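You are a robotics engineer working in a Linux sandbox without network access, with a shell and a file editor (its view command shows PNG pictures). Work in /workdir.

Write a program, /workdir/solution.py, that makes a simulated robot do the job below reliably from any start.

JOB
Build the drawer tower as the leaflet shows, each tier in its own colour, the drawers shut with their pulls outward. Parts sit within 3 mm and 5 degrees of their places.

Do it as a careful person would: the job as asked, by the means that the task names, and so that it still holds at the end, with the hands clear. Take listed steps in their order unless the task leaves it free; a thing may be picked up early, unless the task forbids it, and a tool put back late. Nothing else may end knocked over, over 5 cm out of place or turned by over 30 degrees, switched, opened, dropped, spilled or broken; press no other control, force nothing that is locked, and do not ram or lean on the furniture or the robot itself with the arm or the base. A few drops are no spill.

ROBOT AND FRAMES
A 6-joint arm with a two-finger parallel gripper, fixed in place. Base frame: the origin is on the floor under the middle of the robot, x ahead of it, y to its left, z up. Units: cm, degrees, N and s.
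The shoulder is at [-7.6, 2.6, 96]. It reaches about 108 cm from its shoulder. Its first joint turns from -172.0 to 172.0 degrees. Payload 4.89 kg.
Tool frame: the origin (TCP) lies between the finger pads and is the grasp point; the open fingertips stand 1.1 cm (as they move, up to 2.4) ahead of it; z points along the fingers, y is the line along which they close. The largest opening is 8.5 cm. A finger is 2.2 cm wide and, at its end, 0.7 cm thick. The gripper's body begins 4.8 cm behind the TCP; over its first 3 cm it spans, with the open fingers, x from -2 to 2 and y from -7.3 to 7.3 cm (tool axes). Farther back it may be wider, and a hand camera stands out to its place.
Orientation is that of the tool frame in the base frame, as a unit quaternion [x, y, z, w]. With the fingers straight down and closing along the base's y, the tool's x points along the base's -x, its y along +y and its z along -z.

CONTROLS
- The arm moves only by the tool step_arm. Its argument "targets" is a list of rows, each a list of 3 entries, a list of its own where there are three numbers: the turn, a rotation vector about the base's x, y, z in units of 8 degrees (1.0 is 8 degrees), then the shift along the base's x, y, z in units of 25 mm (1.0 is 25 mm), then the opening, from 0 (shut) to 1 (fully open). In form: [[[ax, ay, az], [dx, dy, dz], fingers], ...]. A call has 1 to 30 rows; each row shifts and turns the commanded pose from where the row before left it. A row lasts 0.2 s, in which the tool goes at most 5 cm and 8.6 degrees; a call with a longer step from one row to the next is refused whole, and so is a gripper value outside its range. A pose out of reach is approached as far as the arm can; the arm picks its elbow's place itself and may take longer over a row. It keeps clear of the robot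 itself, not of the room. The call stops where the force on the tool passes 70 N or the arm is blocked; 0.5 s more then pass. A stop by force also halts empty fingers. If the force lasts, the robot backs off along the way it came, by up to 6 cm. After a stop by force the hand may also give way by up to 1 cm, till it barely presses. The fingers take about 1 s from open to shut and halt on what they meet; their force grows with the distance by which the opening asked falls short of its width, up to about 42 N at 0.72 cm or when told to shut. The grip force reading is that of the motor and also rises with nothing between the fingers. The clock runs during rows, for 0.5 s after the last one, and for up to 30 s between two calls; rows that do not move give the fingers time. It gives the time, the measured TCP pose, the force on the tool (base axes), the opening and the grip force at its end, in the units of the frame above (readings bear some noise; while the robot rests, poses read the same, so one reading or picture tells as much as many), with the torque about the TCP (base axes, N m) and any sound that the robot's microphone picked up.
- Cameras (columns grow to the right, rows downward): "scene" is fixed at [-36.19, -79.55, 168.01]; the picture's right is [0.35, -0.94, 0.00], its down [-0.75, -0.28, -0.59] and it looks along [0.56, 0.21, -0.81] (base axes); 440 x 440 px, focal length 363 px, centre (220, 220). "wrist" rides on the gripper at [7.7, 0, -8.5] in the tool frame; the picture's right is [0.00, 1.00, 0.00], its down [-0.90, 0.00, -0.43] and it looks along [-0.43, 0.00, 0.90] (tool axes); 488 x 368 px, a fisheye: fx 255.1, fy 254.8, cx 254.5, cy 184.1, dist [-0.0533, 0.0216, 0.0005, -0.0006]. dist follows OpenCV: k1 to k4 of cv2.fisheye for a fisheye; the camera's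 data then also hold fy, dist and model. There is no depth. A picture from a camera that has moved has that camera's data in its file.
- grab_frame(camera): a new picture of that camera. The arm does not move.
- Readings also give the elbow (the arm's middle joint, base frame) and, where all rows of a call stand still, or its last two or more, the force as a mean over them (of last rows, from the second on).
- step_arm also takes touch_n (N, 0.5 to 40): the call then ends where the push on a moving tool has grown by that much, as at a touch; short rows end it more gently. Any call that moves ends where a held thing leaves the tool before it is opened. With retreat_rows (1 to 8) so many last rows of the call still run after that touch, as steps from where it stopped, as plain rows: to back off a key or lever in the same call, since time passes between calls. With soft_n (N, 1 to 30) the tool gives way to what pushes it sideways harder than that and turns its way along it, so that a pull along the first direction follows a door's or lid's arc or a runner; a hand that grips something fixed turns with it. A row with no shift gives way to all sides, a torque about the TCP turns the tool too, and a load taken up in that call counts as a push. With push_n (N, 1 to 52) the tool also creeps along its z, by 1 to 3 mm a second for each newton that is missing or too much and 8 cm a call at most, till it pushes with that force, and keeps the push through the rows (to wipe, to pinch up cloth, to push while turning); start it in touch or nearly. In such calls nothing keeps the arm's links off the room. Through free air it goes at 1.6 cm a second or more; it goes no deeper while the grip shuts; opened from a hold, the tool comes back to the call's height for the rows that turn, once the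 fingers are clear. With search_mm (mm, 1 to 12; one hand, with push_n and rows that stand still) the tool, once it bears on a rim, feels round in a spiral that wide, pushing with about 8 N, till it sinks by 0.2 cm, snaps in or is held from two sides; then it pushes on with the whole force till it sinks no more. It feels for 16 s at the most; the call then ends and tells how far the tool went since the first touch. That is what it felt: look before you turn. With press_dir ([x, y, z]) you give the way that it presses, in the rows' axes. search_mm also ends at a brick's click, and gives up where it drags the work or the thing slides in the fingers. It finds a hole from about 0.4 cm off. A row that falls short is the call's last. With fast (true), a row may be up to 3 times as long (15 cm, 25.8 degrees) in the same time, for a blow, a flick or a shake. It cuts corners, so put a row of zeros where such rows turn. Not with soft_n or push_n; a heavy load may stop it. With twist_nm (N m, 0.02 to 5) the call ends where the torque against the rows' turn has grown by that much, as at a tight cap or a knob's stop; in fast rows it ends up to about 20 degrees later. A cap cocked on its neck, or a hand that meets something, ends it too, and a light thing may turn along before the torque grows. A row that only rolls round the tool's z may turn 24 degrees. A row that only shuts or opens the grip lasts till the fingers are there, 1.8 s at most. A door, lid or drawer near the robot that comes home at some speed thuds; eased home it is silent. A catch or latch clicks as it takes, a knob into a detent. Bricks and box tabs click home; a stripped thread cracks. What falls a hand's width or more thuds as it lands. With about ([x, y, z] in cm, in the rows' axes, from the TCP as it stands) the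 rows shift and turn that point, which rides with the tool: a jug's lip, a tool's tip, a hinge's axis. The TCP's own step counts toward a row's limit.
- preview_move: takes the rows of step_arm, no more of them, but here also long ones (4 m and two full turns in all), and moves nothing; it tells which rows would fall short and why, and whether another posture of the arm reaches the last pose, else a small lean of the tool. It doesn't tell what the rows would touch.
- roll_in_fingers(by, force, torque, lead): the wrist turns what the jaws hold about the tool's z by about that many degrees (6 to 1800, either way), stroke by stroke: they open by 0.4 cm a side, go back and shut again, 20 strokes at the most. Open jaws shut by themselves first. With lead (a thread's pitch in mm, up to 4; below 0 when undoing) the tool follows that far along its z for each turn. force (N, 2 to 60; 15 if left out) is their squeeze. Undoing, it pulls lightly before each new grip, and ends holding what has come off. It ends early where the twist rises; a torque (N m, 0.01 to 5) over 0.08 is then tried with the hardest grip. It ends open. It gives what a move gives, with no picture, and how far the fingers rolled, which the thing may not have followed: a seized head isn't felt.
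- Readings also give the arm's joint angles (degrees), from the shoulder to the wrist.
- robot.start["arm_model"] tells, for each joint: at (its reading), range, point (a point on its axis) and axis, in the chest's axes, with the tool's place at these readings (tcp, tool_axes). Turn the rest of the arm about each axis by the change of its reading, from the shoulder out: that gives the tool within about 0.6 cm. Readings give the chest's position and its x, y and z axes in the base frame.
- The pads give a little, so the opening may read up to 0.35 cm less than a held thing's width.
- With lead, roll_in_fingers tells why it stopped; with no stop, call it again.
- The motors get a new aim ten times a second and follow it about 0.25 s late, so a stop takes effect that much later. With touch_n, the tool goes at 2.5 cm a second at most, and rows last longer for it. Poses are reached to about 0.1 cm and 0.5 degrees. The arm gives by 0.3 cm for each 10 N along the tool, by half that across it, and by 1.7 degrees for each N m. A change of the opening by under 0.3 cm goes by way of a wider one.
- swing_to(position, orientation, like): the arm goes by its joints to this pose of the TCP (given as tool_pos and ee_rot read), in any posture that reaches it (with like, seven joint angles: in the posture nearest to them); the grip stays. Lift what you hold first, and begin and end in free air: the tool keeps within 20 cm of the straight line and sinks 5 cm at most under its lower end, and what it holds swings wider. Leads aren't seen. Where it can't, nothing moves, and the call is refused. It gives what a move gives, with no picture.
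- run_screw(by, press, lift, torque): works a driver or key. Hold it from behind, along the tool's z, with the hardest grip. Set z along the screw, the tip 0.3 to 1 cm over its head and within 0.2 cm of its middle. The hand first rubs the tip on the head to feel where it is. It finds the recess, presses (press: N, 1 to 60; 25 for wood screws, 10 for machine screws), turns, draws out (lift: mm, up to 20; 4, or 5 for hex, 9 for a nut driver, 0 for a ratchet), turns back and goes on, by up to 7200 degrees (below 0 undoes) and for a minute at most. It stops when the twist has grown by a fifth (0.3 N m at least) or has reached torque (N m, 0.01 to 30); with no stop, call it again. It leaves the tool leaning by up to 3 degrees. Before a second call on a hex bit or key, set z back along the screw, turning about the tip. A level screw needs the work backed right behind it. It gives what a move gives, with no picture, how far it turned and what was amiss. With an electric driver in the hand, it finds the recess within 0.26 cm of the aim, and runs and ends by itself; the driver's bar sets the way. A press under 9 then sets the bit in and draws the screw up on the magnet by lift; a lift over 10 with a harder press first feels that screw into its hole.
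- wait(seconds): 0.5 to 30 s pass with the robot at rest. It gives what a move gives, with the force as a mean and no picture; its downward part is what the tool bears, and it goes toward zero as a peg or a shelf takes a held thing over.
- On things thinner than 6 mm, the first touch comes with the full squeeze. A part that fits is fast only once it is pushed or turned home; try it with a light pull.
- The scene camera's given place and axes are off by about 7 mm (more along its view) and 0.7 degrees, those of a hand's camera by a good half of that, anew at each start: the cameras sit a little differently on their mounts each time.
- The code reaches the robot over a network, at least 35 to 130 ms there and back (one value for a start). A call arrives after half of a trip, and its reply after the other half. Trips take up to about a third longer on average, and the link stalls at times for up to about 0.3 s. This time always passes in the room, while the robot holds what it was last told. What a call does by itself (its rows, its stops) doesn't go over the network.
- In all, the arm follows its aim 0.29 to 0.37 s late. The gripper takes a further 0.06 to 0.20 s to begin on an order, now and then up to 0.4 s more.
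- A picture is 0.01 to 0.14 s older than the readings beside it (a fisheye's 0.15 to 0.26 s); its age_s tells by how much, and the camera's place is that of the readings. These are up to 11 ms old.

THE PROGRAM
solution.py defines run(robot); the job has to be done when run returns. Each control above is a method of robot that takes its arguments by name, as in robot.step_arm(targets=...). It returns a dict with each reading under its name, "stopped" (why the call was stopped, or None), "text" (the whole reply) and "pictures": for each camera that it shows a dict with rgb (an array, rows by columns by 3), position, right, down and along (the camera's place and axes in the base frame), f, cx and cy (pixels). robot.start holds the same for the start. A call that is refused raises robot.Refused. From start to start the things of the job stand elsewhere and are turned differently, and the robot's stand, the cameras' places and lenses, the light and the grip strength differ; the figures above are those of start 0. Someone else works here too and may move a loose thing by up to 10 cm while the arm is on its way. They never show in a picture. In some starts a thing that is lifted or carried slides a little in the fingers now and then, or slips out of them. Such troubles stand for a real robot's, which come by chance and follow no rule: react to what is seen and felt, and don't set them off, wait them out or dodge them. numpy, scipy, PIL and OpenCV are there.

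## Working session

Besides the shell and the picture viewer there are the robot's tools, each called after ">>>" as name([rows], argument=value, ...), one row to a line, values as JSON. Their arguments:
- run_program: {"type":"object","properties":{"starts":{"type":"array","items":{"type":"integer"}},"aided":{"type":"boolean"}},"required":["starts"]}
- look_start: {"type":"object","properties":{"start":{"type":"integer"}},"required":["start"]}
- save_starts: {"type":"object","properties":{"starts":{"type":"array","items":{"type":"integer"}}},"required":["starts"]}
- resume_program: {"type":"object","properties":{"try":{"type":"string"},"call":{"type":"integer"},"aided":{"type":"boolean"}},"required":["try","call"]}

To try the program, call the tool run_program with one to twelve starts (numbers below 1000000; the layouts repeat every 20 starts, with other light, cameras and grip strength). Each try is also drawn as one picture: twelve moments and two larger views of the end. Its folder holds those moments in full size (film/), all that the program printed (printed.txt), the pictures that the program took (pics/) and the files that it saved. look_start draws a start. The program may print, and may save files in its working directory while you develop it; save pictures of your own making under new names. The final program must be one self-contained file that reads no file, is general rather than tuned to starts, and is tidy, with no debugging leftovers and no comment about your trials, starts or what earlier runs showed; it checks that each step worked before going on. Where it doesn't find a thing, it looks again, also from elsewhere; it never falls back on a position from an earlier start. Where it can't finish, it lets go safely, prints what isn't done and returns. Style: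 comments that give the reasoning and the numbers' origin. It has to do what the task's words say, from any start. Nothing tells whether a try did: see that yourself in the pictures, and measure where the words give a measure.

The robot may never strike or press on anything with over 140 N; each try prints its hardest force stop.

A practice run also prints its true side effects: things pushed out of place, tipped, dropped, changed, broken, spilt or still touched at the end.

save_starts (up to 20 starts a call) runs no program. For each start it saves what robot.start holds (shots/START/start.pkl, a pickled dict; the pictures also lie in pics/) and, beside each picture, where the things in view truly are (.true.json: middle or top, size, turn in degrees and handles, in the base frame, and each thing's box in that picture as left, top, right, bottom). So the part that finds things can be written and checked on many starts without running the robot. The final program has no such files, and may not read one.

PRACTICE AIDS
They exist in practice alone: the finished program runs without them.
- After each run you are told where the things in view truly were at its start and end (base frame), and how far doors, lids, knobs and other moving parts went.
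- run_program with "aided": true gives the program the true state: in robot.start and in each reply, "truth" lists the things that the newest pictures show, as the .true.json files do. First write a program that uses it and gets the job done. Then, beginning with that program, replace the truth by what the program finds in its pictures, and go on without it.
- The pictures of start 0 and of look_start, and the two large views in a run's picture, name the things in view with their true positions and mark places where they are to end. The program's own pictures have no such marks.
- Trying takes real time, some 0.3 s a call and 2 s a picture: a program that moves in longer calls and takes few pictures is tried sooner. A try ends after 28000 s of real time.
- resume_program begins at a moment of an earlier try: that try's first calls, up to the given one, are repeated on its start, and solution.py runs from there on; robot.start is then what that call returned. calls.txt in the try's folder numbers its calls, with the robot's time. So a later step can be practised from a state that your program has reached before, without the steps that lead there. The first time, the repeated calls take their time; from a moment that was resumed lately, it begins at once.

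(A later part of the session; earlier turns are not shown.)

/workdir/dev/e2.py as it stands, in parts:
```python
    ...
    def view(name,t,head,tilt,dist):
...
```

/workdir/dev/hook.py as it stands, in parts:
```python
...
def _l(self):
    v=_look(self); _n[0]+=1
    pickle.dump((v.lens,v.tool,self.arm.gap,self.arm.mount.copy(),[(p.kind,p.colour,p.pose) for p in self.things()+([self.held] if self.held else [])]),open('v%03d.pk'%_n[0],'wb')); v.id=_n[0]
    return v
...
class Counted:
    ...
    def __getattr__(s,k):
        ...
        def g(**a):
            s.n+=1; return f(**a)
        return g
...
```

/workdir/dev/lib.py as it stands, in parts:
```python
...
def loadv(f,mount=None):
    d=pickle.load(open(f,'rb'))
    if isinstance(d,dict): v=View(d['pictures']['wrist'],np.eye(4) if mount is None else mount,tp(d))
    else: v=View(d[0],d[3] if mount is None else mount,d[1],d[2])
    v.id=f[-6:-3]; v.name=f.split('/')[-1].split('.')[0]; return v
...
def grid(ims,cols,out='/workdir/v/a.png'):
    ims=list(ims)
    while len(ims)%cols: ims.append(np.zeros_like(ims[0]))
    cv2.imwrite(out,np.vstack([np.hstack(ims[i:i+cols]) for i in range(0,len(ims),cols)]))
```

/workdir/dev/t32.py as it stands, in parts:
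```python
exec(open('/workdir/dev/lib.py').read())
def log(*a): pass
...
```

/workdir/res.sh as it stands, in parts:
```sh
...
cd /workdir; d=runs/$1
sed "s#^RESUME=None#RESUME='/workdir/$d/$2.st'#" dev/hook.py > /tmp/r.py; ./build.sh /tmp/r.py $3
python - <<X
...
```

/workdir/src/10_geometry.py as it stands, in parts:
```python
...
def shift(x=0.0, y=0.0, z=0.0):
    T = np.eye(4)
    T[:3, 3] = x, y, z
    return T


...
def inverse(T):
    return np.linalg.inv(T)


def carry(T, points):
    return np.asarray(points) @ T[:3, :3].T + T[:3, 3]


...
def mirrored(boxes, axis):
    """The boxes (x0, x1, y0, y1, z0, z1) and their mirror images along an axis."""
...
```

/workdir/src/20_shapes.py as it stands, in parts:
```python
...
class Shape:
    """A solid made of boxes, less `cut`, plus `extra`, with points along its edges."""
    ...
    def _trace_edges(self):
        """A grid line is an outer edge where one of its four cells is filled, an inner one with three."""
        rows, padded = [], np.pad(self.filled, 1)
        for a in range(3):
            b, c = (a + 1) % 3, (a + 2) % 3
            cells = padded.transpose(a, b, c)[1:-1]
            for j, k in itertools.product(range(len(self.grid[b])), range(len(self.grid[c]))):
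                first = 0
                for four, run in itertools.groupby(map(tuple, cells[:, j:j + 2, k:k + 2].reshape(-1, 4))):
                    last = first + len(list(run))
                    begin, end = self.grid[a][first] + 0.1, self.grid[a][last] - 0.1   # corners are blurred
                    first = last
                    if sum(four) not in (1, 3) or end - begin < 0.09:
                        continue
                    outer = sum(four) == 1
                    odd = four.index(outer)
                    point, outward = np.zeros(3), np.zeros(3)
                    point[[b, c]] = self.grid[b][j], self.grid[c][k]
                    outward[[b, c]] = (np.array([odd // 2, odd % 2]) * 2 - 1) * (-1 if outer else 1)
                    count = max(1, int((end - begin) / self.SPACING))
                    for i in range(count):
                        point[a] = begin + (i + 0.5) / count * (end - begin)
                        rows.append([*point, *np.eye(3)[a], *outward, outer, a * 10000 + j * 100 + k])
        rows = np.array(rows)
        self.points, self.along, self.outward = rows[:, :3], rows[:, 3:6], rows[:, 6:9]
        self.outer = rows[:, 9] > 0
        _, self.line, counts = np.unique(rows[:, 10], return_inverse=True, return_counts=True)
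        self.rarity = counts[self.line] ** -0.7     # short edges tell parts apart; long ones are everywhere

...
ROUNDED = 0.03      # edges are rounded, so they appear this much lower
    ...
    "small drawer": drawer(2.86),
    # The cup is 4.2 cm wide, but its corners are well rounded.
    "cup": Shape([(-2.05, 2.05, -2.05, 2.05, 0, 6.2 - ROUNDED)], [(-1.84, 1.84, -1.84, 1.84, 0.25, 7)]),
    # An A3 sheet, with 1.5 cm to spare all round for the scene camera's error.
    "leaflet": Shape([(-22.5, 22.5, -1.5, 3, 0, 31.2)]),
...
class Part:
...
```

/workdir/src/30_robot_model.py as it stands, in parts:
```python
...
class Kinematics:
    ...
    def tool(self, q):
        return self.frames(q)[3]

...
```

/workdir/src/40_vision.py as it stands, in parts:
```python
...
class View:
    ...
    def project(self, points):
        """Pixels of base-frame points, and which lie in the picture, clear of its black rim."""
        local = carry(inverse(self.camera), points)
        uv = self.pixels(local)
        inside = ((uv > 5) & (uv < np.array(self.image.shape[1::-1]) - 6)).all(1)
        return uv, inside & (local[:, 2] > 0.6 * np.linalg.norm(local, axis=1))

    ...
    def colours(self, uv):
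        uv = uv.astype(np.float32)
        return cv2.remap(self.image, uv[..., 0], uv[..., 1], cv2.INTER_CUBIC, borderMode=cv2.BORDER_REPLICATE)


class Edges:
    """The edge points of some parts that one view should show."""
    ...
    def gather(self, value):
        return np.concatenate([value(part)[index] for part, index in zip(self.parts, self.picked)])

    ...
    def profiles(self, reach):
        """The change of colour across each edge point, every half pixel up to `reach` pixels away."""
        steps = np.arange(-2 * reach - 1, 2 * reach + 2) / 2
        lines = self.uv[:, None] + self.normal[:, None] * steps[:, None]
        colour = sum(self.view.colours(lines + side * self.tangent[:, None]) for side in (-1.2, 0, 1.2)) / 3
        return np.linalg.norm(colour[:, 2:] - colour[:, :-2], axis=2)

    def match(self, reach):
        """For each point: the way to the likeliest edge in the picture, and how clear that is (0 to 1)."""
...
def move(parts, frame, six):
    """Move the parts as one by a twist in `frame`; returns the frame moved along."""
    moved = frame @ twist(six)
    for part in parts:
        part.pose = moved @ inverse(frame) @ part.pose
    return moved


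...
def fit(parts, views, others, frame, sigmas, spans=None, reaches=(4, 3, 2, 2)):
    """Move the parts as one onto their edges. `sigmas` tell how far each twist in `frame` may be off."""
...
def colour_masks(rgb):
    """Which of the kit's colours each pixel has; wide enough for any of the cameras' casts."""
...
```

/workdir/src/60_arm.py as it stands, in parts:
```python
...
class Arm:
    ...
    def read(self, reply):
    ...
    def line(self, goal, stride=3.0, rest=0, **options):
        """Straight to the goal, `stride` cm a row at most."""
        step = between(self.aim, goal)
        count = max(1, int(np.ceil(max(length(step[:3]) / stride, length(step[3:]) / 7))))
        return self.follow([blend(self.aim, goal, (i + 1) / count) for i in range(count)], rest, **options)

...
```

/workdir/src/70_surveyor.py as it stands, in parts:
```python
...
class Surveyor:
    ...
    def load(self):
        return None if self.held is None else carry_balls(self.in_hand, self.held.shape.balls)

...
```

```bash
cd /workdir && python - <<'X'
p='src/20_shapes.py'; s=open(p).read()
old=s[s.index("    # The cup is 4.2 cm wide"):s.index("    # An A3 sheet")]
s=s.replace(old,'''    # The cup's upright corners are well rounded, so they are cut back.
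    "cup": Shape([(-2.1, 2.1, -2.1, 2.1, 0, 6.2 - ROUNDED)],
                 [(-1.85, 1.85, -1.85, 1.85, 0.25, 7)] + mirrored(mirrored([(1.96, 3, 1.96, 3, -1, 7)], 0), 1)),
''')
open(p,'w').write(s)
p='dev/hook.py'; s=open(p).read()
s=s.replace("+([self.held] if self.held else [])]),open(","+([self.held] if self.held else [])],self.robot.__dict__.get('truth'),self.held is not None and (self.grip.width,self.grip.tool)),open(")
s=s.replace("            s.n+=1; return f(**a)","            s.n+=1; r=f(**a)\n            if k=='grab_frame': s.truth=r.get('truth')\n            return r")
open(p,'w').write(s)
X
for r in 028_start0 028_start14; do grep -A1 -E "held.*(side|divider)|seat|gauged|^STEP" runs/$r/log.txt | grep -E "held.*(side|divider)|seat|gauged" | cut -c1-100 | awk '/held/{h=1} /seat|gauged/{if(!h)next} {print} /seat/{h=0}' | head -50; done
```

```text
  held 19 pink side 0.8 0.81  [-0.03  0.    0.03 -0.09 -0.01 -0.03]
  held 20 pink side 0.52 0.75 MOVED [-0.   -0.01 -0.34 -0.1   0.21 -0.14]
  gauged -0.09
  seat [ 0.02 -0.04  0.54  0.02  0.13 -0.03] 0.89
  held 21 pink side 0.74 0.78  [-0.03 -0.    0.04 -0.05 -0.28 -0.03]
  gauged -0.02
  seat [-0.03  0.    0.01  0.03  0.   -0.04] 0.89
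  held 24 pink side 0.76 0.62  [-0.02  0.02 -0.28 -0.03  1.08  0.26]
  held 25 pink side 0.78 0.72  [-0.01 -0.   -0.01 -0.01 -0.24 -0.04]
  seat [ 0.01 -0.03  0.08  0.3   0.01 -0.01] 0.91
  held 32 yellow divider 0.87 0.88  [ 0.01  0.03 -0.16 -0.32  0.01  0.1 ]
  held 33 yellow divider 0.91 0.91  [ 0.01  0.03 -0.71 -0.14 -0.01  0.12]
  seat [-0.02  0.06  0.32 -0.03  0.14 -0.21] 0.29
  held 36 yellow divider 0.77 0.86 MOVED [-0.    0.01 -0.45  0.18 -0.03 -0.08]
  held 37 yellow divider 0.87 0.89  [ 0.01  0.02 -0.71 -0.18 -0.    0.06]
  seat [ 0.04 -0.14  3.47  0.02 -0.05 -0.02] 0.24
  held 38 yellow divider 0.89 0.91  [ 0.    0.   -0.21 -0.07 -0.02  0.01]
  seat [ 0.03 -0.06  3.42 -0.33  0.13  0.02] 0.24
  held 39 yellow divider 0.89 0.91  [ 0.    0.   -0.21 -0.06 -0.01  0.01]
  seat [-0.03 -0.    0.49  0.12 -0.05  0.04] 0.24
  held 47 white side 0.83 0.74  [ 0.06  0.01 -0.23  0.25 -0.01  0.01]
  held 48 white side 0.75 0.78  [-0.02 -0.    0.05 -0.15  0.02  0.01]
  seat [-0.08  0.11  0.01  0.08  0.1   0.2 ] 0.87
  held 51 white side 0.78 0.65  [-0.03 -0.01  0.03  0.19 -1.78 -0.03]
  held 52 white side 0.78 0.67  [-0.09  0.   -0.11 -0.1   0.03  0.05]
  seat [-0.02  0.   -0.02 -0.07  0.02  0.1 ] 0.87
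  held 60 blue side 0.77 0.78  [-0.02  0.   -0.09  0.14 -0.9   0.03]
  held 61 blue side 0.69 0.83  [ 0.   -0.   -0.15 -0.15  0.01  0.01]
  seat [-0.09  0.02 -0.01 -0.13  0.12  0.03] 0.9
  held 64 blue side 0.78 0.78  [-0.   -0.    0.02 -0.06 -0.09  0.02]
  held 65 blue side 0.81 0.8  [ 0.01 -0.   -0.04 -0.07 -0.03 -0.03]
  seat [ 0.04  0.06 -0.01 -0.1  -0.07  0.12] 0.88
  held 19 pink side 0.62 0.6  [-0.04  0.    0.04 -0.   -0.9  -0.04]
  held 20 pink side 0.68 0.72  [ 0.01 -0.   -0.05 -0.12  0.17 -0.02]
  seat [ 0.05  0.02  0.6  -0.25 -0.12 -0.01] 0.91
  held 21 pink side 0.77 0.77  [ 0.   -0.   -0.02 -0.04  0.14 -0.02]
  gauged -0.04
  seat [-0.02  0.01 -0.02  0.14 -0.01 -0.21] 0.91
  held 24 pink side 0.62 0.64  [ 0.02 -0.   -0.09 -0.1   0.35 -0.  ]
  held 25 pink side 0.78 0.75  [-0.    0.   -0.04  0.12  0.24  0.01]
  seat [ 0.03 -0.    0.59 -0.26  0.12  0.2 ] 0.88
  held 26 pink side 0.81 0.81  [-0.    0.   -0.01  0.02  0.17  0.  ]
  gauged -0.07
  seat [ 0.03  0.    0.04  0.31 -0.04  0.  ] 0.88
  held 33 yellow divider 0.88 0.91  [ 0.01 -0.05 -1.76  0.34 -0.06 -0.25]
  held 34 yellow divider 0.88 0.9  [ 0.   -0.01 -0.3   0.   -0.04 -0.02]
  seat [ 0.06 -0.05  0.54  0.   -0.13 -0.13] 0.28
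  held 37 yellow divider 0.87 0.91  [ 0.01 -0.05 -1.92  0.23  0.05 -0.02]
  held 38 yellow divider 0.9 0.9  [ 0.   -0.   -0.17  0.04 -0.01  0.  ]
  seat [-0.11  0.01  0.15 -0.05  0.2  -0.17] 0.29
  held 46 white side 0.62 0.77 MOVED [-0.06  0.    0.23 -0.37 -0.26 -0.18]
  held 47 white side 0.71 0.69  [-0.02 -0.   -0.06 -0.04 -0.98 -0.08]
  gauged -0.26
  seat [0.01 0.06 0.02 0.06 0.03 0.2 ] 0.9
  held 50 white side 0.62 0.5  [-0.    0.01 -0.17  0.1  -0.69  0.2 ]
  held 51 white side 0.62 0.51  [-0.03  0.    0.08  0.08 -0.32 -0.06]
  seat [-0.02  0.    0.04 -0.13  0.18 -0.24] 0.87
  held 59 blue side 0.71 0.77  [-0.   -0.   -0.08 -0.05  0.8  -0.03]
  held 60 blue side 0.5 0.8 MOVED [ 0.04  0.01 -0.49 -0.32 -0.58 -0.09]
  gauged -0.17
  seat [ 0.01  0.09 -0.    0.35  0.02  0.11] 0.91
  held 63 blue side 0.66 0.68  [-0.02 -0.   -0.08 -0.13 -0.95 -0.1 ]
  held 64 blue side 0.49 0.72 MOVED [-0.01 -0.01 -0.52  0.14  0.52 -0.08]
  gauged 0.11
  seat [ 0.03 -0.    0.    0.09 -0.04  0.2 ] 0.88
```

```bash
cd /workdir && cat > dev/t33.py <<'X'
exec(open('/workdir/dev/lib.py').read())
ims=[]
for a in sys.argv[1:]:
    r,ids=a.split(':')
    for i in ids.split(','):
        f='runs/%s/v%03d.pk'%(r,int(i)); v=loadv(f); p=Part(*pickle.load(open(f,'rb'))[4][-1])
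        im=cv2.resize(v.lens['rgb'][...,::-1],None,fx=3,fy=3,interpolation=cv2.INTER_CUBIC)
        e=Edges(v,[p],[]); cross=np.abs(e.gather(lambda p:p.shape.along)[:,0])>.5
        for u in e.uv[cross]: y=int((u[1]+.5)*3); cv2.line(im,(810,y),(830,y),(0,255,0),1)
        im=im[60*3:345*3,225*3:285*3].copy(); cv2.putText(im,r[-2:]+':'+i,(3,14),0,.5,(0,255,255),1); ims.append(im)
grid(ims,len(ims))
X
python dev/t33.py 028_start3:19,20,22,30,31 028_start0:19,20,48 028_start14:47,51,60
```

```text
(no output)
```

View /workdir/v/a.png

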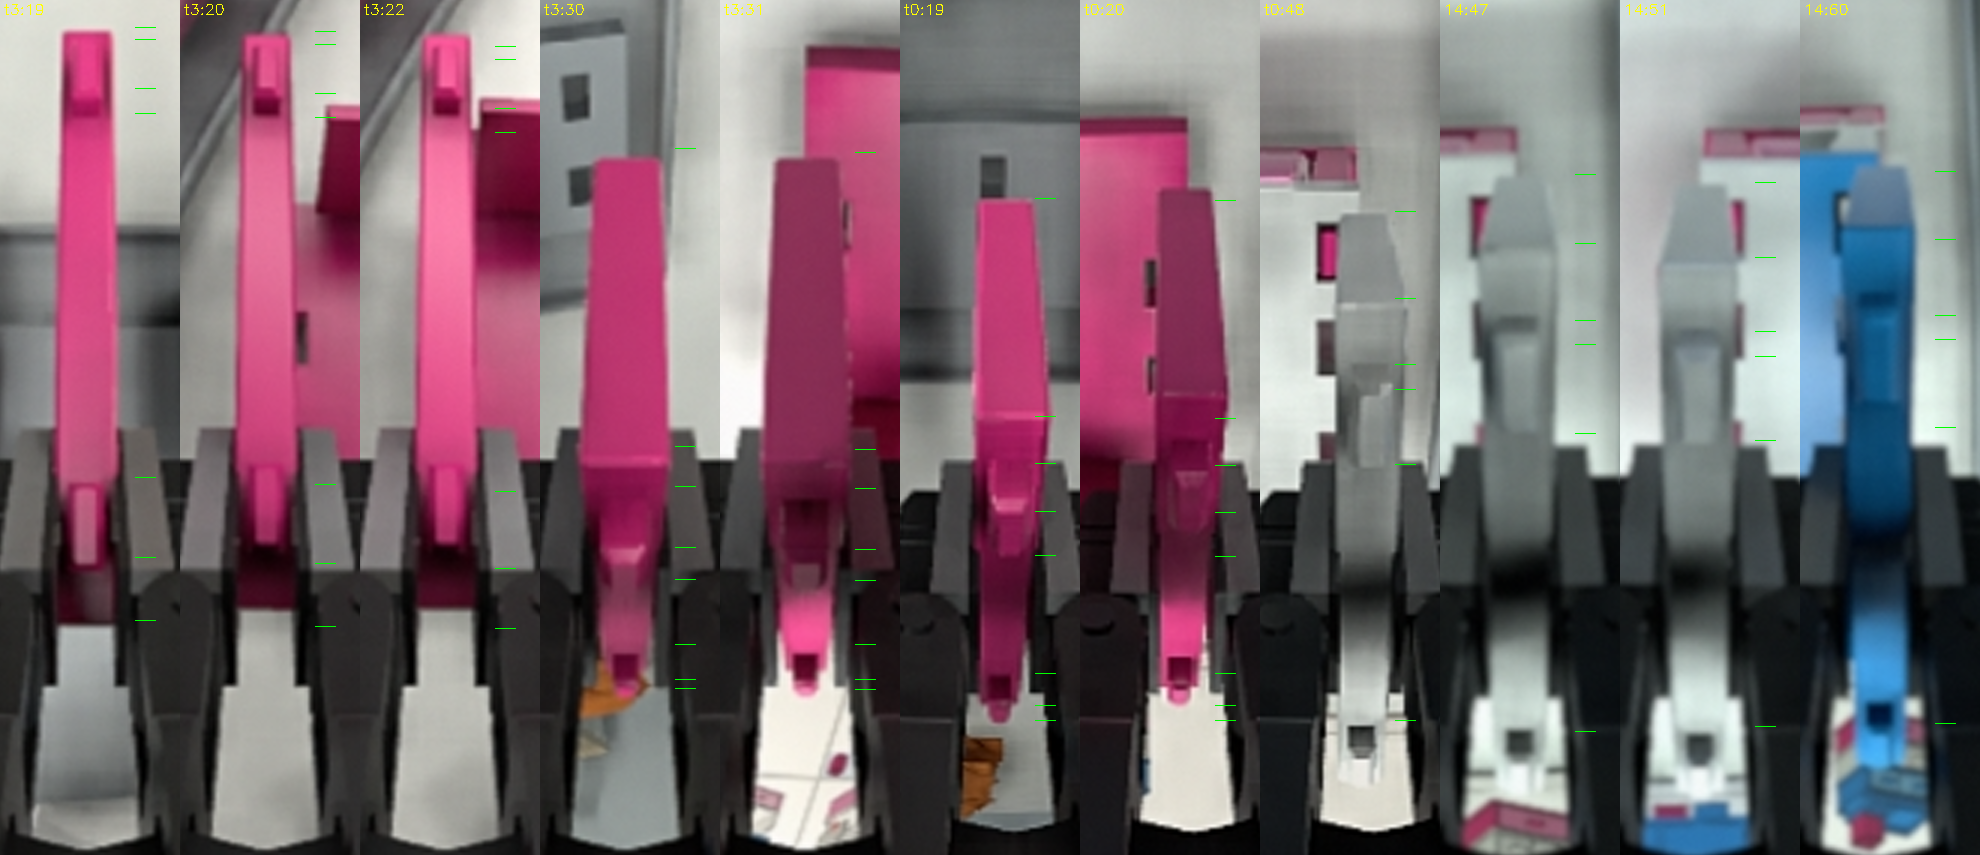

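```bash
cd /workdir && cat > dev/edgewise.py <<'X'
def search_edgewise(part, view, frame, pivot_sigma):
    """A side or divider in the fingers is seen edge-on, and only its short cross edges tell how it lies in
    its own plane. Try all slides and pivots on them; returns the best as a twist in `frame`."""
    edges, reach = Edges(view, [part], []), 50
    cross = np.abs(edges.gather(lambda p: p.shape.along)[:, 0]) > 0.5
    line = edges.gather(lambda p: p.shape.line)[cross]
    _, first, member = np.unique(line, return_index=True, return_inverse=True)
    pool = (member == np.arange(len(first))[:, None]) / np.bincount(member)[:, None]
    change = (pool @ edges.profiles(reach)[cross]).astype(np.float32)
    # Shadows change the colour slowly, edges abruptly.
    sharp = np.maximum(0, change - 0.8 * cv2.blur(change, (13, 1)))
    worth = sharp / (sharp + 0.008) * np.where(edges.gather(lambda p: p.shape.outer)[cross][first], 1, 0.6)[:, None]
    uv, normal = pool @ edges.uv[cross], edges.normal[cross][first]
    # Up to each of its two ends, the part has its own colour.
    rays = uv[:, None] + normal[:, None] * (np.arange(-2 * reach, 2 * reach + 1) / 2)[:, None]
    foreign = ~colour_masks(view.colours(rays))[part.colour]
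    for end, inward in ((uv[:, 1].argmin(), 1), (uv[:, 1].argmax(), -1)):
        way = int(np.sign(normal[end, 1])) * inward
        ahead = np.mean([np.roll(foreign[end], -way * step) for step in range(3, 12)], 0)
        worth[end] = 1.5 * worth[end] - 1.5 * ahead
    aside, down, pivot = (a.reshape(-1, 1) for a in np.meshgrid(
        np.arange(-0.3, 0.31, 0.05), np.arange(-2.2, 2.2, 0.05), np.linspace(-3, 3, 41) * pivot_sigma))
    local = carry(inverse(frame), pool @ edges.points[cross])
    flat = (local[:, 0] + 1j * local[:, 2]) * np.exp(-1j * np.radians(pivot)) + aside - 1j * down
    moved = np.dstack([flat.real, np.broadcast_to(local[:, 1], flat.shape), flat.imag]).reshape(-1, 3)
    ways = ((view.project(carry(frame, moved))[0].reshape(*flat.shape, 2) - uv) * normal).sum(2)
    scores = worth[np.arange(len(uv)), np.round(2 * (ways + reach)).astype(int).clip(0, 4 * reach)].sum(1, keepdims=True)
    scores = scores - 0.15 * ((aside / 0.1) ** 2 + (pivot / pivot_sigma) ** 2) - 0.15 * np.abs(down) - 0.6 * np.maximum(0, -down)
    best = scores.argmax()
    search_edgewise.info = len(uv), scores.max()
    return np.array([aside[best, 0], 0, -down[best, 0], 0, pivot[best, 0], 0])
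X
cat > dev/t34.py <<'X'
exec(open('/workdir/dev/lib.py').read()); exec(open('/workdir/dev/edgewise.py').read())
def log(*a): pass
import re
def frame_of(part,pads):
    frame = pads.copy(); frame[:3, 2] = part.pose[:3, 2]; frame[:3, 0] = np.cross(frame[:3, 1], frame[:3, 2]); frame[:3, 1] = np.cross(frame[:3, 2], frame[:3, 0]); frame[:3, :3] /= np.linalg.norm(frame[:3, :3], axis=0); return frame
ims=[]; show=sys.argv[2].split(',') if sys.argv[2:] else []
for r in sys.argv[1].split(','):
    ref=None
    for l in open('runs/%s/log.txt'%r):
        if 'gripped' in l: ref=None
        if ref is not None and re.match(r'  (seat|gauged)',l) and cnt<5: print('        ',l.strip()[:50])
        m=re.match(r'  held (\d+) \w+ (side|divider)',l)
        if not m: continue
        i=int(m[1]); f='runs/%s/v%03d.pk'%(r,i); v=loadv(f); v.hand[-3:,1,2]-=.9; p=Part(*pickle.load(open(f,'rb'))[4][-1])
        if ref is None: ref=inverse(v.tool)@p.pose; cnt=0
        cnt+=1
        if cnt>4 and str(i) not in show: continue
        p.pose=v.tool@ref; fr=frame_of(p,v.tool@shift(z=1.4)); lever=carry(inverse(fr),p.middle)[0]
        fit([p],[v],[],fr,(1e-3,.08,1e-3,.4,1e-3,.4),reaches=(3,2,2))
        t=time.time(); six=search_edgewise(p,v,fr,1.2+1.2*abs(lever)); move([p],fr,six)
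        print(r[-2:],i,p,'lever %.1f'%lever,six[[0,2,4]],np.round(search_edgewise.info,1),round(time.time()-t,2))
        if str(i) in show:
            im=cv2.resize(v.lens['rgb'][...,::-1],None,fx=3,fy=3,interpolation=cv2.INTER_CUBIC)
            e=Edges(v,[p],[]); cross=np.abs(e.gather(lambda p:p.shape.along)[:,0])>.5
            for u in e.uv[cross]: y=int((u[1]+.5)*3); cv2.line(im,(800,y),(830,y),(0,255,0),1)
            im=im[60*3:345*3,225*3:285*3].copy(); cv2.putText(im,r[-2:]+':%d'%i,(3,14),0,.5,(0,255,255),1); ims.append(im)
if ims: grid(ims,len(ims))
X
python dev/t34.py 028_start0,028_start14; python dev/t34.py 028_start3 19,20,22,30,31,51,52,84,85
```

```text
t0 19 pink side lever 0.4 [-0.1   0.1  -0.73] [8.  6.2] 0.26
t0 20 pink side lever 0.4 [-0.05 -0.35  0.  ] [8.  6.7] 0.3
         gauged -0.09
         seat [ 0.02 -0.04  0.54  0.02  0.13 -0.03] 0.89
t0 21 pink side lever 0.4 [-0.05 -0.35  0.  ] [8.  6.6] 0.11
         gauged -0.02
         seat [-0.03  0.    0.01  0.03  0.   -0.04] 0.89
t0 24 pink side lever 0.5 [-0.    0.   -0.28] [8.  5.5] 0.12
t0 25 pink side lever 0.5 [-0.    0.   -0.28] [8.  6.2] 0.12
         seat [ 0.01 -0.03  0.08  0.3   0.01 -0.01] 0.91
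t3 19 pink side lever -3.3 [ 0.05 -0.3   2.3 ] [8.  6.4] 0.09
t3 20 pink side lever -3.3 [-0.1   0.1  -3.07] [8. 6.] 0.13
         seat [ 0.04  0.    1.05  0.11 -0.03 -0.05] 0.91
t3 21 pink side lever -3.3 [-0.1   0.05 -3.07] [8.  5.9] 0.13
         gauged -0.33
         seat [-0.11 -0.08  0.59 -0.32 -0.13  0.14] 0.91
t3 22 pink side lever -3.3 [-0.1   0.15 -3.07] [8. 6.] 0.12
         gauged 0.12
         seat [-0.04 -0.1   0.64  0.3  -0.11 -0.13] 0.91
t3 30 pink side lever 0.6 [-0.   0.2  0. ] [8.  5.8] 0.16
t3 31 pink side lever 0.6 [-0.    0.15  0.  ] [8.  6.8] 0.13
         seat [ 0.04  0.11 -0.07  0.24  0.09 -0.12] 0.89Traceback (most recent call last):
  File "/workdir/dev/t34.py", line 20, in <module>
    t=time.time(); six=search_edgewise(p,v,fr,1.2+1.2*abs(lever)); move([p],fr,six)
                       ~~~~~~~~~~~~~~~^^^^^^^^^^^^^^^^^^^^^^^^^^^
  File "<string>", line 11, in search_edgewise
cv2.error: OpenCV(4.12.0) /io/opencv/modules/imgproc/src/box_filter.dispatch.cpp:370: error: (-215:Assertion failed) !_src.empty() in function 'boxFilter'

Traceback (most recent call last):
  File "/workdir/dev/t34.py", line 20, in <module>
    t=time.time(); six=search_edgewise(p,v,fr,1.2+1.2*abs(lever)); move([p],fr,six)
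                       ~~~~~~~~~~~~~~~^^^^^^^^^^^^^^^^^^^^^^^^^^^
  File "<string>", line 11, in search_edgewise
cv2.error: OpenCV(4.12.0) /io/opencv/modules/imgproc/src/box_filter.dispatch.cpp:370: error: (-215:Assertion failed) !_src.empty() in function 'boxFilter'
```

View /workdir/v/a.png

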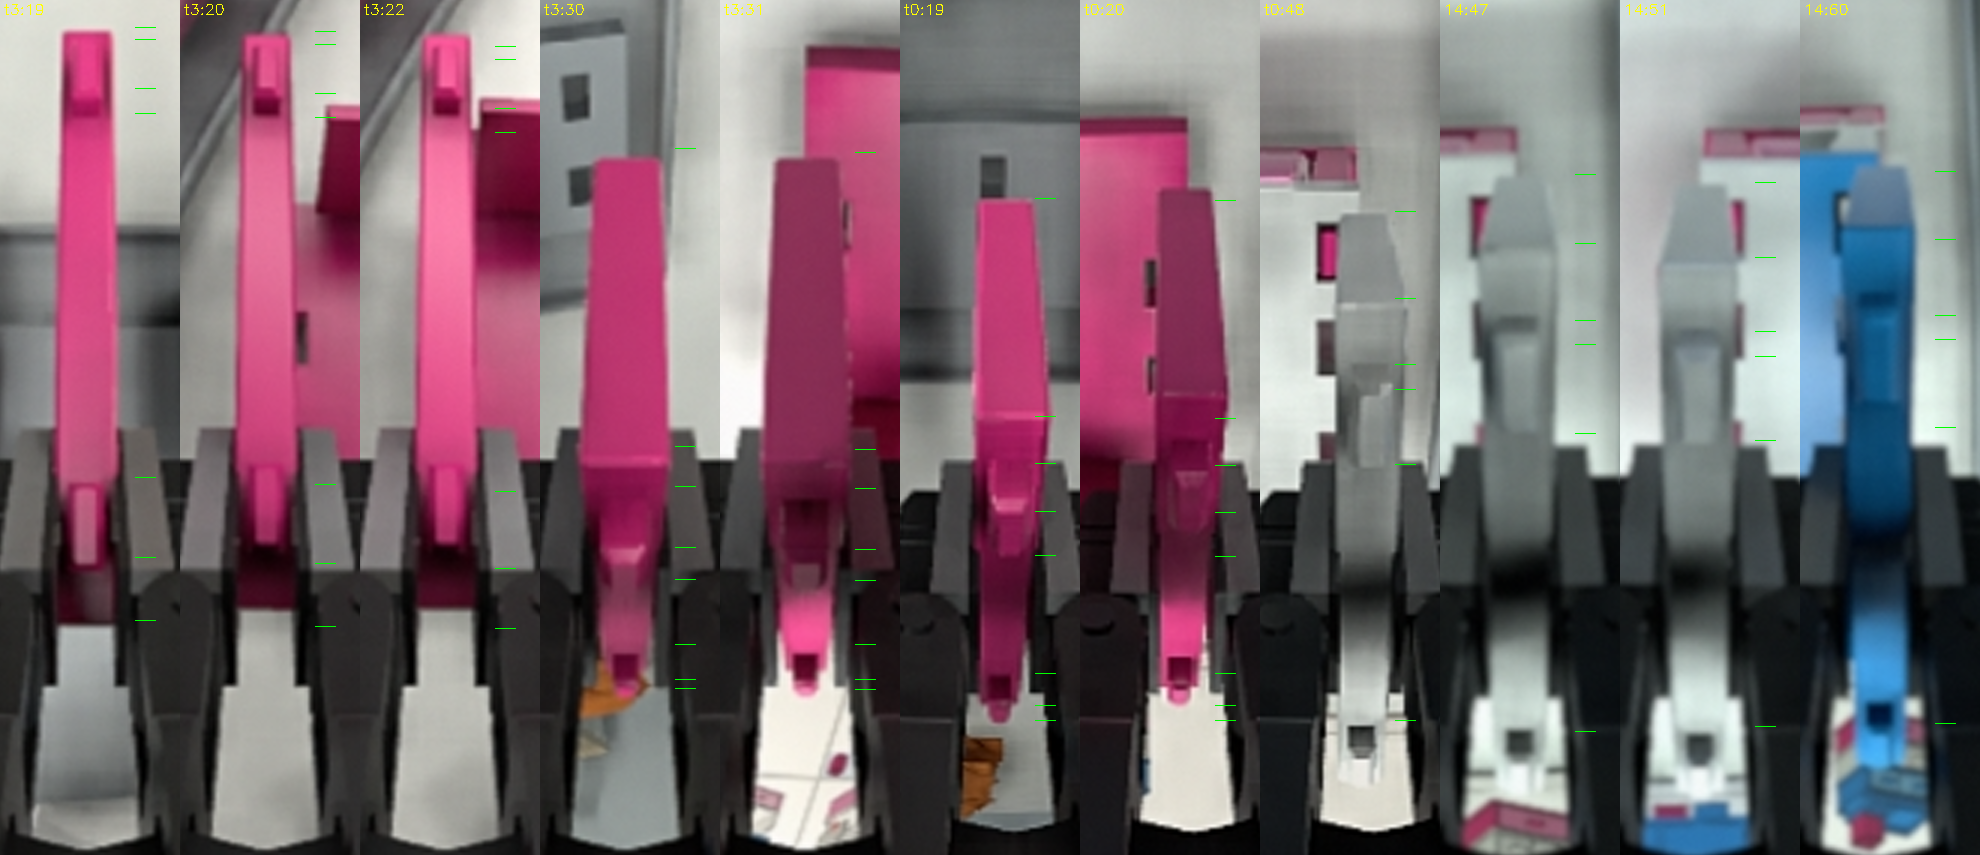

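```bash
cd /workdir && sed -i 's/or end - begin < 0.09:/or end - begin < 0.07:/' src/20_shapes.py && python dev/t34.py 028_start0,028_start14 | tail -n +9; python dev/t34.py 028_start3 19,20,22,30,31,51,52,84,85 | tail -n +11
```

```text
t0 25 pink side lever 0.5 [-0.    0.   -0.28] [8.  6.2] 0.11
         seat [ 0.01 -0.03  0.08  0.3   0.01 -0.01] 0.91
t0 32 yellow divider lever -0.1 [-0.   -0.25  0.4 ] [2.  2.8] 0.03
t0 33 yellow divider lever -0.1 [-0.   -0.65 -0.8 ] [2.  2.5] 0.03
         seat [-0.02  0.06  0.32 -0.03  0.14 -0.21] 0.29
t0 36 yellow divider lever -0.1 [-0.05 -0.05  0.39] [3.  3.7] 0.04
t0 37 yellow divider lever -0.1 [-0.   -0.35 -0.77] [3.  3.3] 0.04
         seat [ 0.04 -0.14  3.47  0.02 -0.05 -0.02] 0.24
t0 38 yellow divider lever -0.1 [-0.   -0.4  -0.96] [3.  3.3] 0.04
         seat [ 0.03 -0.06  3.42 -0.33  0.13  0.02] 0.24
t0 39 yellow divider lever -0.1 [-0.05 -0.35 -0.58] [3.  3.5] 0.04
         seat [-0.03 -0.    0.49  0.12 -0.05  0.04] 0.24
t0 47 white side lever 0.0 [-0.05  0.1  -0.38] [8.  6.9] 0.11
t0 48 white side lever 0.0 [-0.05  0.15 -0.19] [8.  6.4] 0.09
         seat [-0.08  0.11  0.01  0.08  0.1   0.2 ] 0.87
t0 51 white side lever 0.2 [-0.05  0.1   0.  ] [8.  6.9] 0.1
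t0 52 white side lever 0.2 [-0.    0.1  -0.63] [8.  5.9] 0.09
         seat [-0.02  0.   -0.02 -0.07  0.02  0.1 ] 0.87
t0 60 blue side lever 0.1 [-0.05  0.2   0.  ] [8.  5.9] 0.09
t0 61 blue side lever 0.1 [-0.05  0.1  -0.4 ] [8. 6.] 0.1
         seat [-0.09  0.02 -0.01 -0.13  0.12  0.03] 0.9
t0 64 blue side lever -0.0 [-0.05  0.15 -0.19] [8.  6.7] 0.08
t0 65 blue side lever -0.0 [-0.05  0.1  -0.37] [8.  6.2] 0.1
         seat [ 0.04  0.06 -0.01 -0.1  -0.07  0.12] 0.88
14 19 pink side lever 0.0 [0.05 0.15 0.  ] [8.  5.5] 0.11
14 20 pink side lever 0.0 [ 0.05  0.1  -0.54] [8. 6.] 0.12
         seat [ 0.05  0.02  0.6  -0.25 -0.12 -0.01] 0.91
14 21 pink side lever 0.0 [-0.    0.15 -0.18] [8.  5.9] 0.11
         gauged -0.04
         seat [-0.02  0.01 -0.02  0.14 -0.01 -0.21] 0.91
14 24 pink side lever 0.0 [-0.    0.05  0.  ] [8.  5.9] 0.13
14 25 pink side lever 0.0 [-0.    0.1  -0.19] [8.  6.5] 0.14
         seat [ 0.03 -0.    0.59 -0.26  0.12  0.2 ] 0.88
14 26 pink side lever 0.0 [-0.    0.1   0.19] [8.  6.5] 0.12
         gauged -0.07
         seat [ 0.03  0.    0.04  0.31 -0.04  0.  ] 0.88
14 33 yellow divider lever -0.1 [ 0.05  0.05 -0.2 ] [2.  2.4] 0.04
14 34 yellow divider lever -0.1 [ 0.05 -0.05  0.  ] [2.  0.8] 0.03
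         seat [ 0.06 -0.05  0.54  0.   -0.13 -0.13] 0.28
14 37 yellow divider lever 0.1 [0.05 0.   0.  ] [3.  3.5] 0.05
14 38 yellow divider lever 0.1 [0.1 0.  0. ] [3.  1.5] 0.05
         seat [-0.11  0.01  0.15 -0.05  0.2  -0.17] 0.29
14 46 white side lever -0.1 [-0.   0.2  0. ] [8.  6.4] 0.13
14 47 white side lever -0.1 [ 0.05  0.2  -0.57] [8.  5.1] 0.13
         gauged -0.26
         seat [0.01 0.06 0.02 0.06 0.03 0.2 ] 0.9
14 50 white side lever 0.1 [-0.    0.15  0.19] [8.  6.4] 0.13
14 51 white side lever 0.1 [ 0.05  0.15 -0.19] [8.  5.9] 0.13
         seat [-0.02  0.    0.04 -0.13  0.18 -0.24] 0.87
14 59 blue side lever -0.1 [-0.    0.05  0.  ] [8.  6.2] 0.13
14 60 blue side lever -0.1 [-0.05 -0.5  -0.59] [8.  6.3] 0.13
         gauged -0.17
         seat [ 0.01  0.09 -0.    0.35  0.02  0.11] 0.91
14 63 blue side lever 0.1 [-0.   0.1  0. ] [8.  6.1] 0.13
14 64 blue side lever 0.1 [-0.   -0.25  0.19] [8.  5.9] 0.11
         gauged 0.11
         seat [ 0.03 -0.    0.    0.09 -0.04  0.2 ] 0.88
t3 31 pink side lever 0.6 [-0.    0.15  0.  ] [8.  6.8] 0.11
         seat [ 0.04  0.11 -0.07  0.24  0.09 -0.12] 0.89
t3 41 yellow divider lever 0.0 [0.15 0.   0.  ] [3.  3.3] 0.04
t3 42 yellow divider lever 0.0 [ 0.2  -0.1  -1.28] [3.  2.2] 0.04
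         seat [ 0.02  0.03  3.95 -0.08  0.08  0.06] 0.27
t3 43 yellow divider lever 0.0 [ 0.2  -0.05 -1.1 ] [3.  2.5] 0.05
         seat [0.   0.07 3.91 0.04 0.13 0.07] 0.27
t3 44 yellow divider lever 0.0 [ 0.15  0.   -0.73] [3.  2.4] 0.05
         seat [ 0.03 -0.02  0.12  0.06  0.01  0.21] 0.27
t3 51 yellow divider lever 2.1 [0.15 1.   7.27] [3.  1.9] 0.05
t3 52 yellow divider lever 2.1 [0.2  0.95 6.71] [3.  1.1] 0.05
         seat [ 0.01  0.01  4.23 -0.08  0.47  0.2 ] 0.29
t3 53 yellow divider lever 2.1 [0.15 1.   7.27] [3.  1.1] 0.04
         seat [-0.03  0.02  4.24 -0.1   0.08  0.17] 0.29
t3 54 yellow divider lever 2.1 [0.2  0.95 6.71] [3. 1.] 0.04
         seat [-0.08 -0.05  4.16 -0.1   0.11  0.22] 0.29
t3 84 yellow divider lever 0.3 [ 0.05  0.9  -1.43] [2.  1.9] 0.03
t3 85 yellow divider lever 0.3 [-0.    0.6  -1.91] [3.  1.4] 0.05
         seat [-0.07 -0.09  4.46  0.25 -0.23 -0.13] 0.28
t3 86 yellow divider lever 0.3 [-0.    0.65 -1.91] [3.  1.3] 0.05
         seat [ 0.02 -0.05  4.46  0.25 -0.19 -0.2 ] 0.28
t3 87 yellow divider lever 0.3 [ 0.05  0.55 -1.91] [2.  1.8] 0.03
         seat [-0.05  0.12  4.75  0.48 -0.14  0.09] 0.28
t3 127 yellow divider lever 0.3 [0.05 2.15 0.24] [2.  0.4] 0.03
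t3 128 yellow divider lever 0.3 [ 0.05  2.15 -0.72] [2.  0.6] 0.03
         seat [-0.16 -0.07  2.77 -0.31  0.22  0.04] 0.28
t3 129 yellow divider lever 0.3 [0.2  1.95 1.91] [3.  0.5] 0.04
         seat [ 0.01  0.    2.51 -0.24  0.13  0.25] 0.28
t3 130 yellow divider lever 0.3 [0.2  1.9  1.19] [3.  0.8] 0.04
         seat [-0.09 -0.06  2.46 -0.2   0.02 -0.39] 0.28
t3 147 yellow divider lever 0.3 [-0.   -1.55  0.23] [2.  0.8] 0.03
t3 148 yellow divider lever 0.3 [-0.    2.1   0.23] [2.  0.7] 0.03
t3 149 yellow divider lever 0.3 [0.05 2.05 0.7 ] [2.  0.6] 0.03
         seat [-0.11 -0.01 -0.8   0.08  0.17  0.09] 0.28
```

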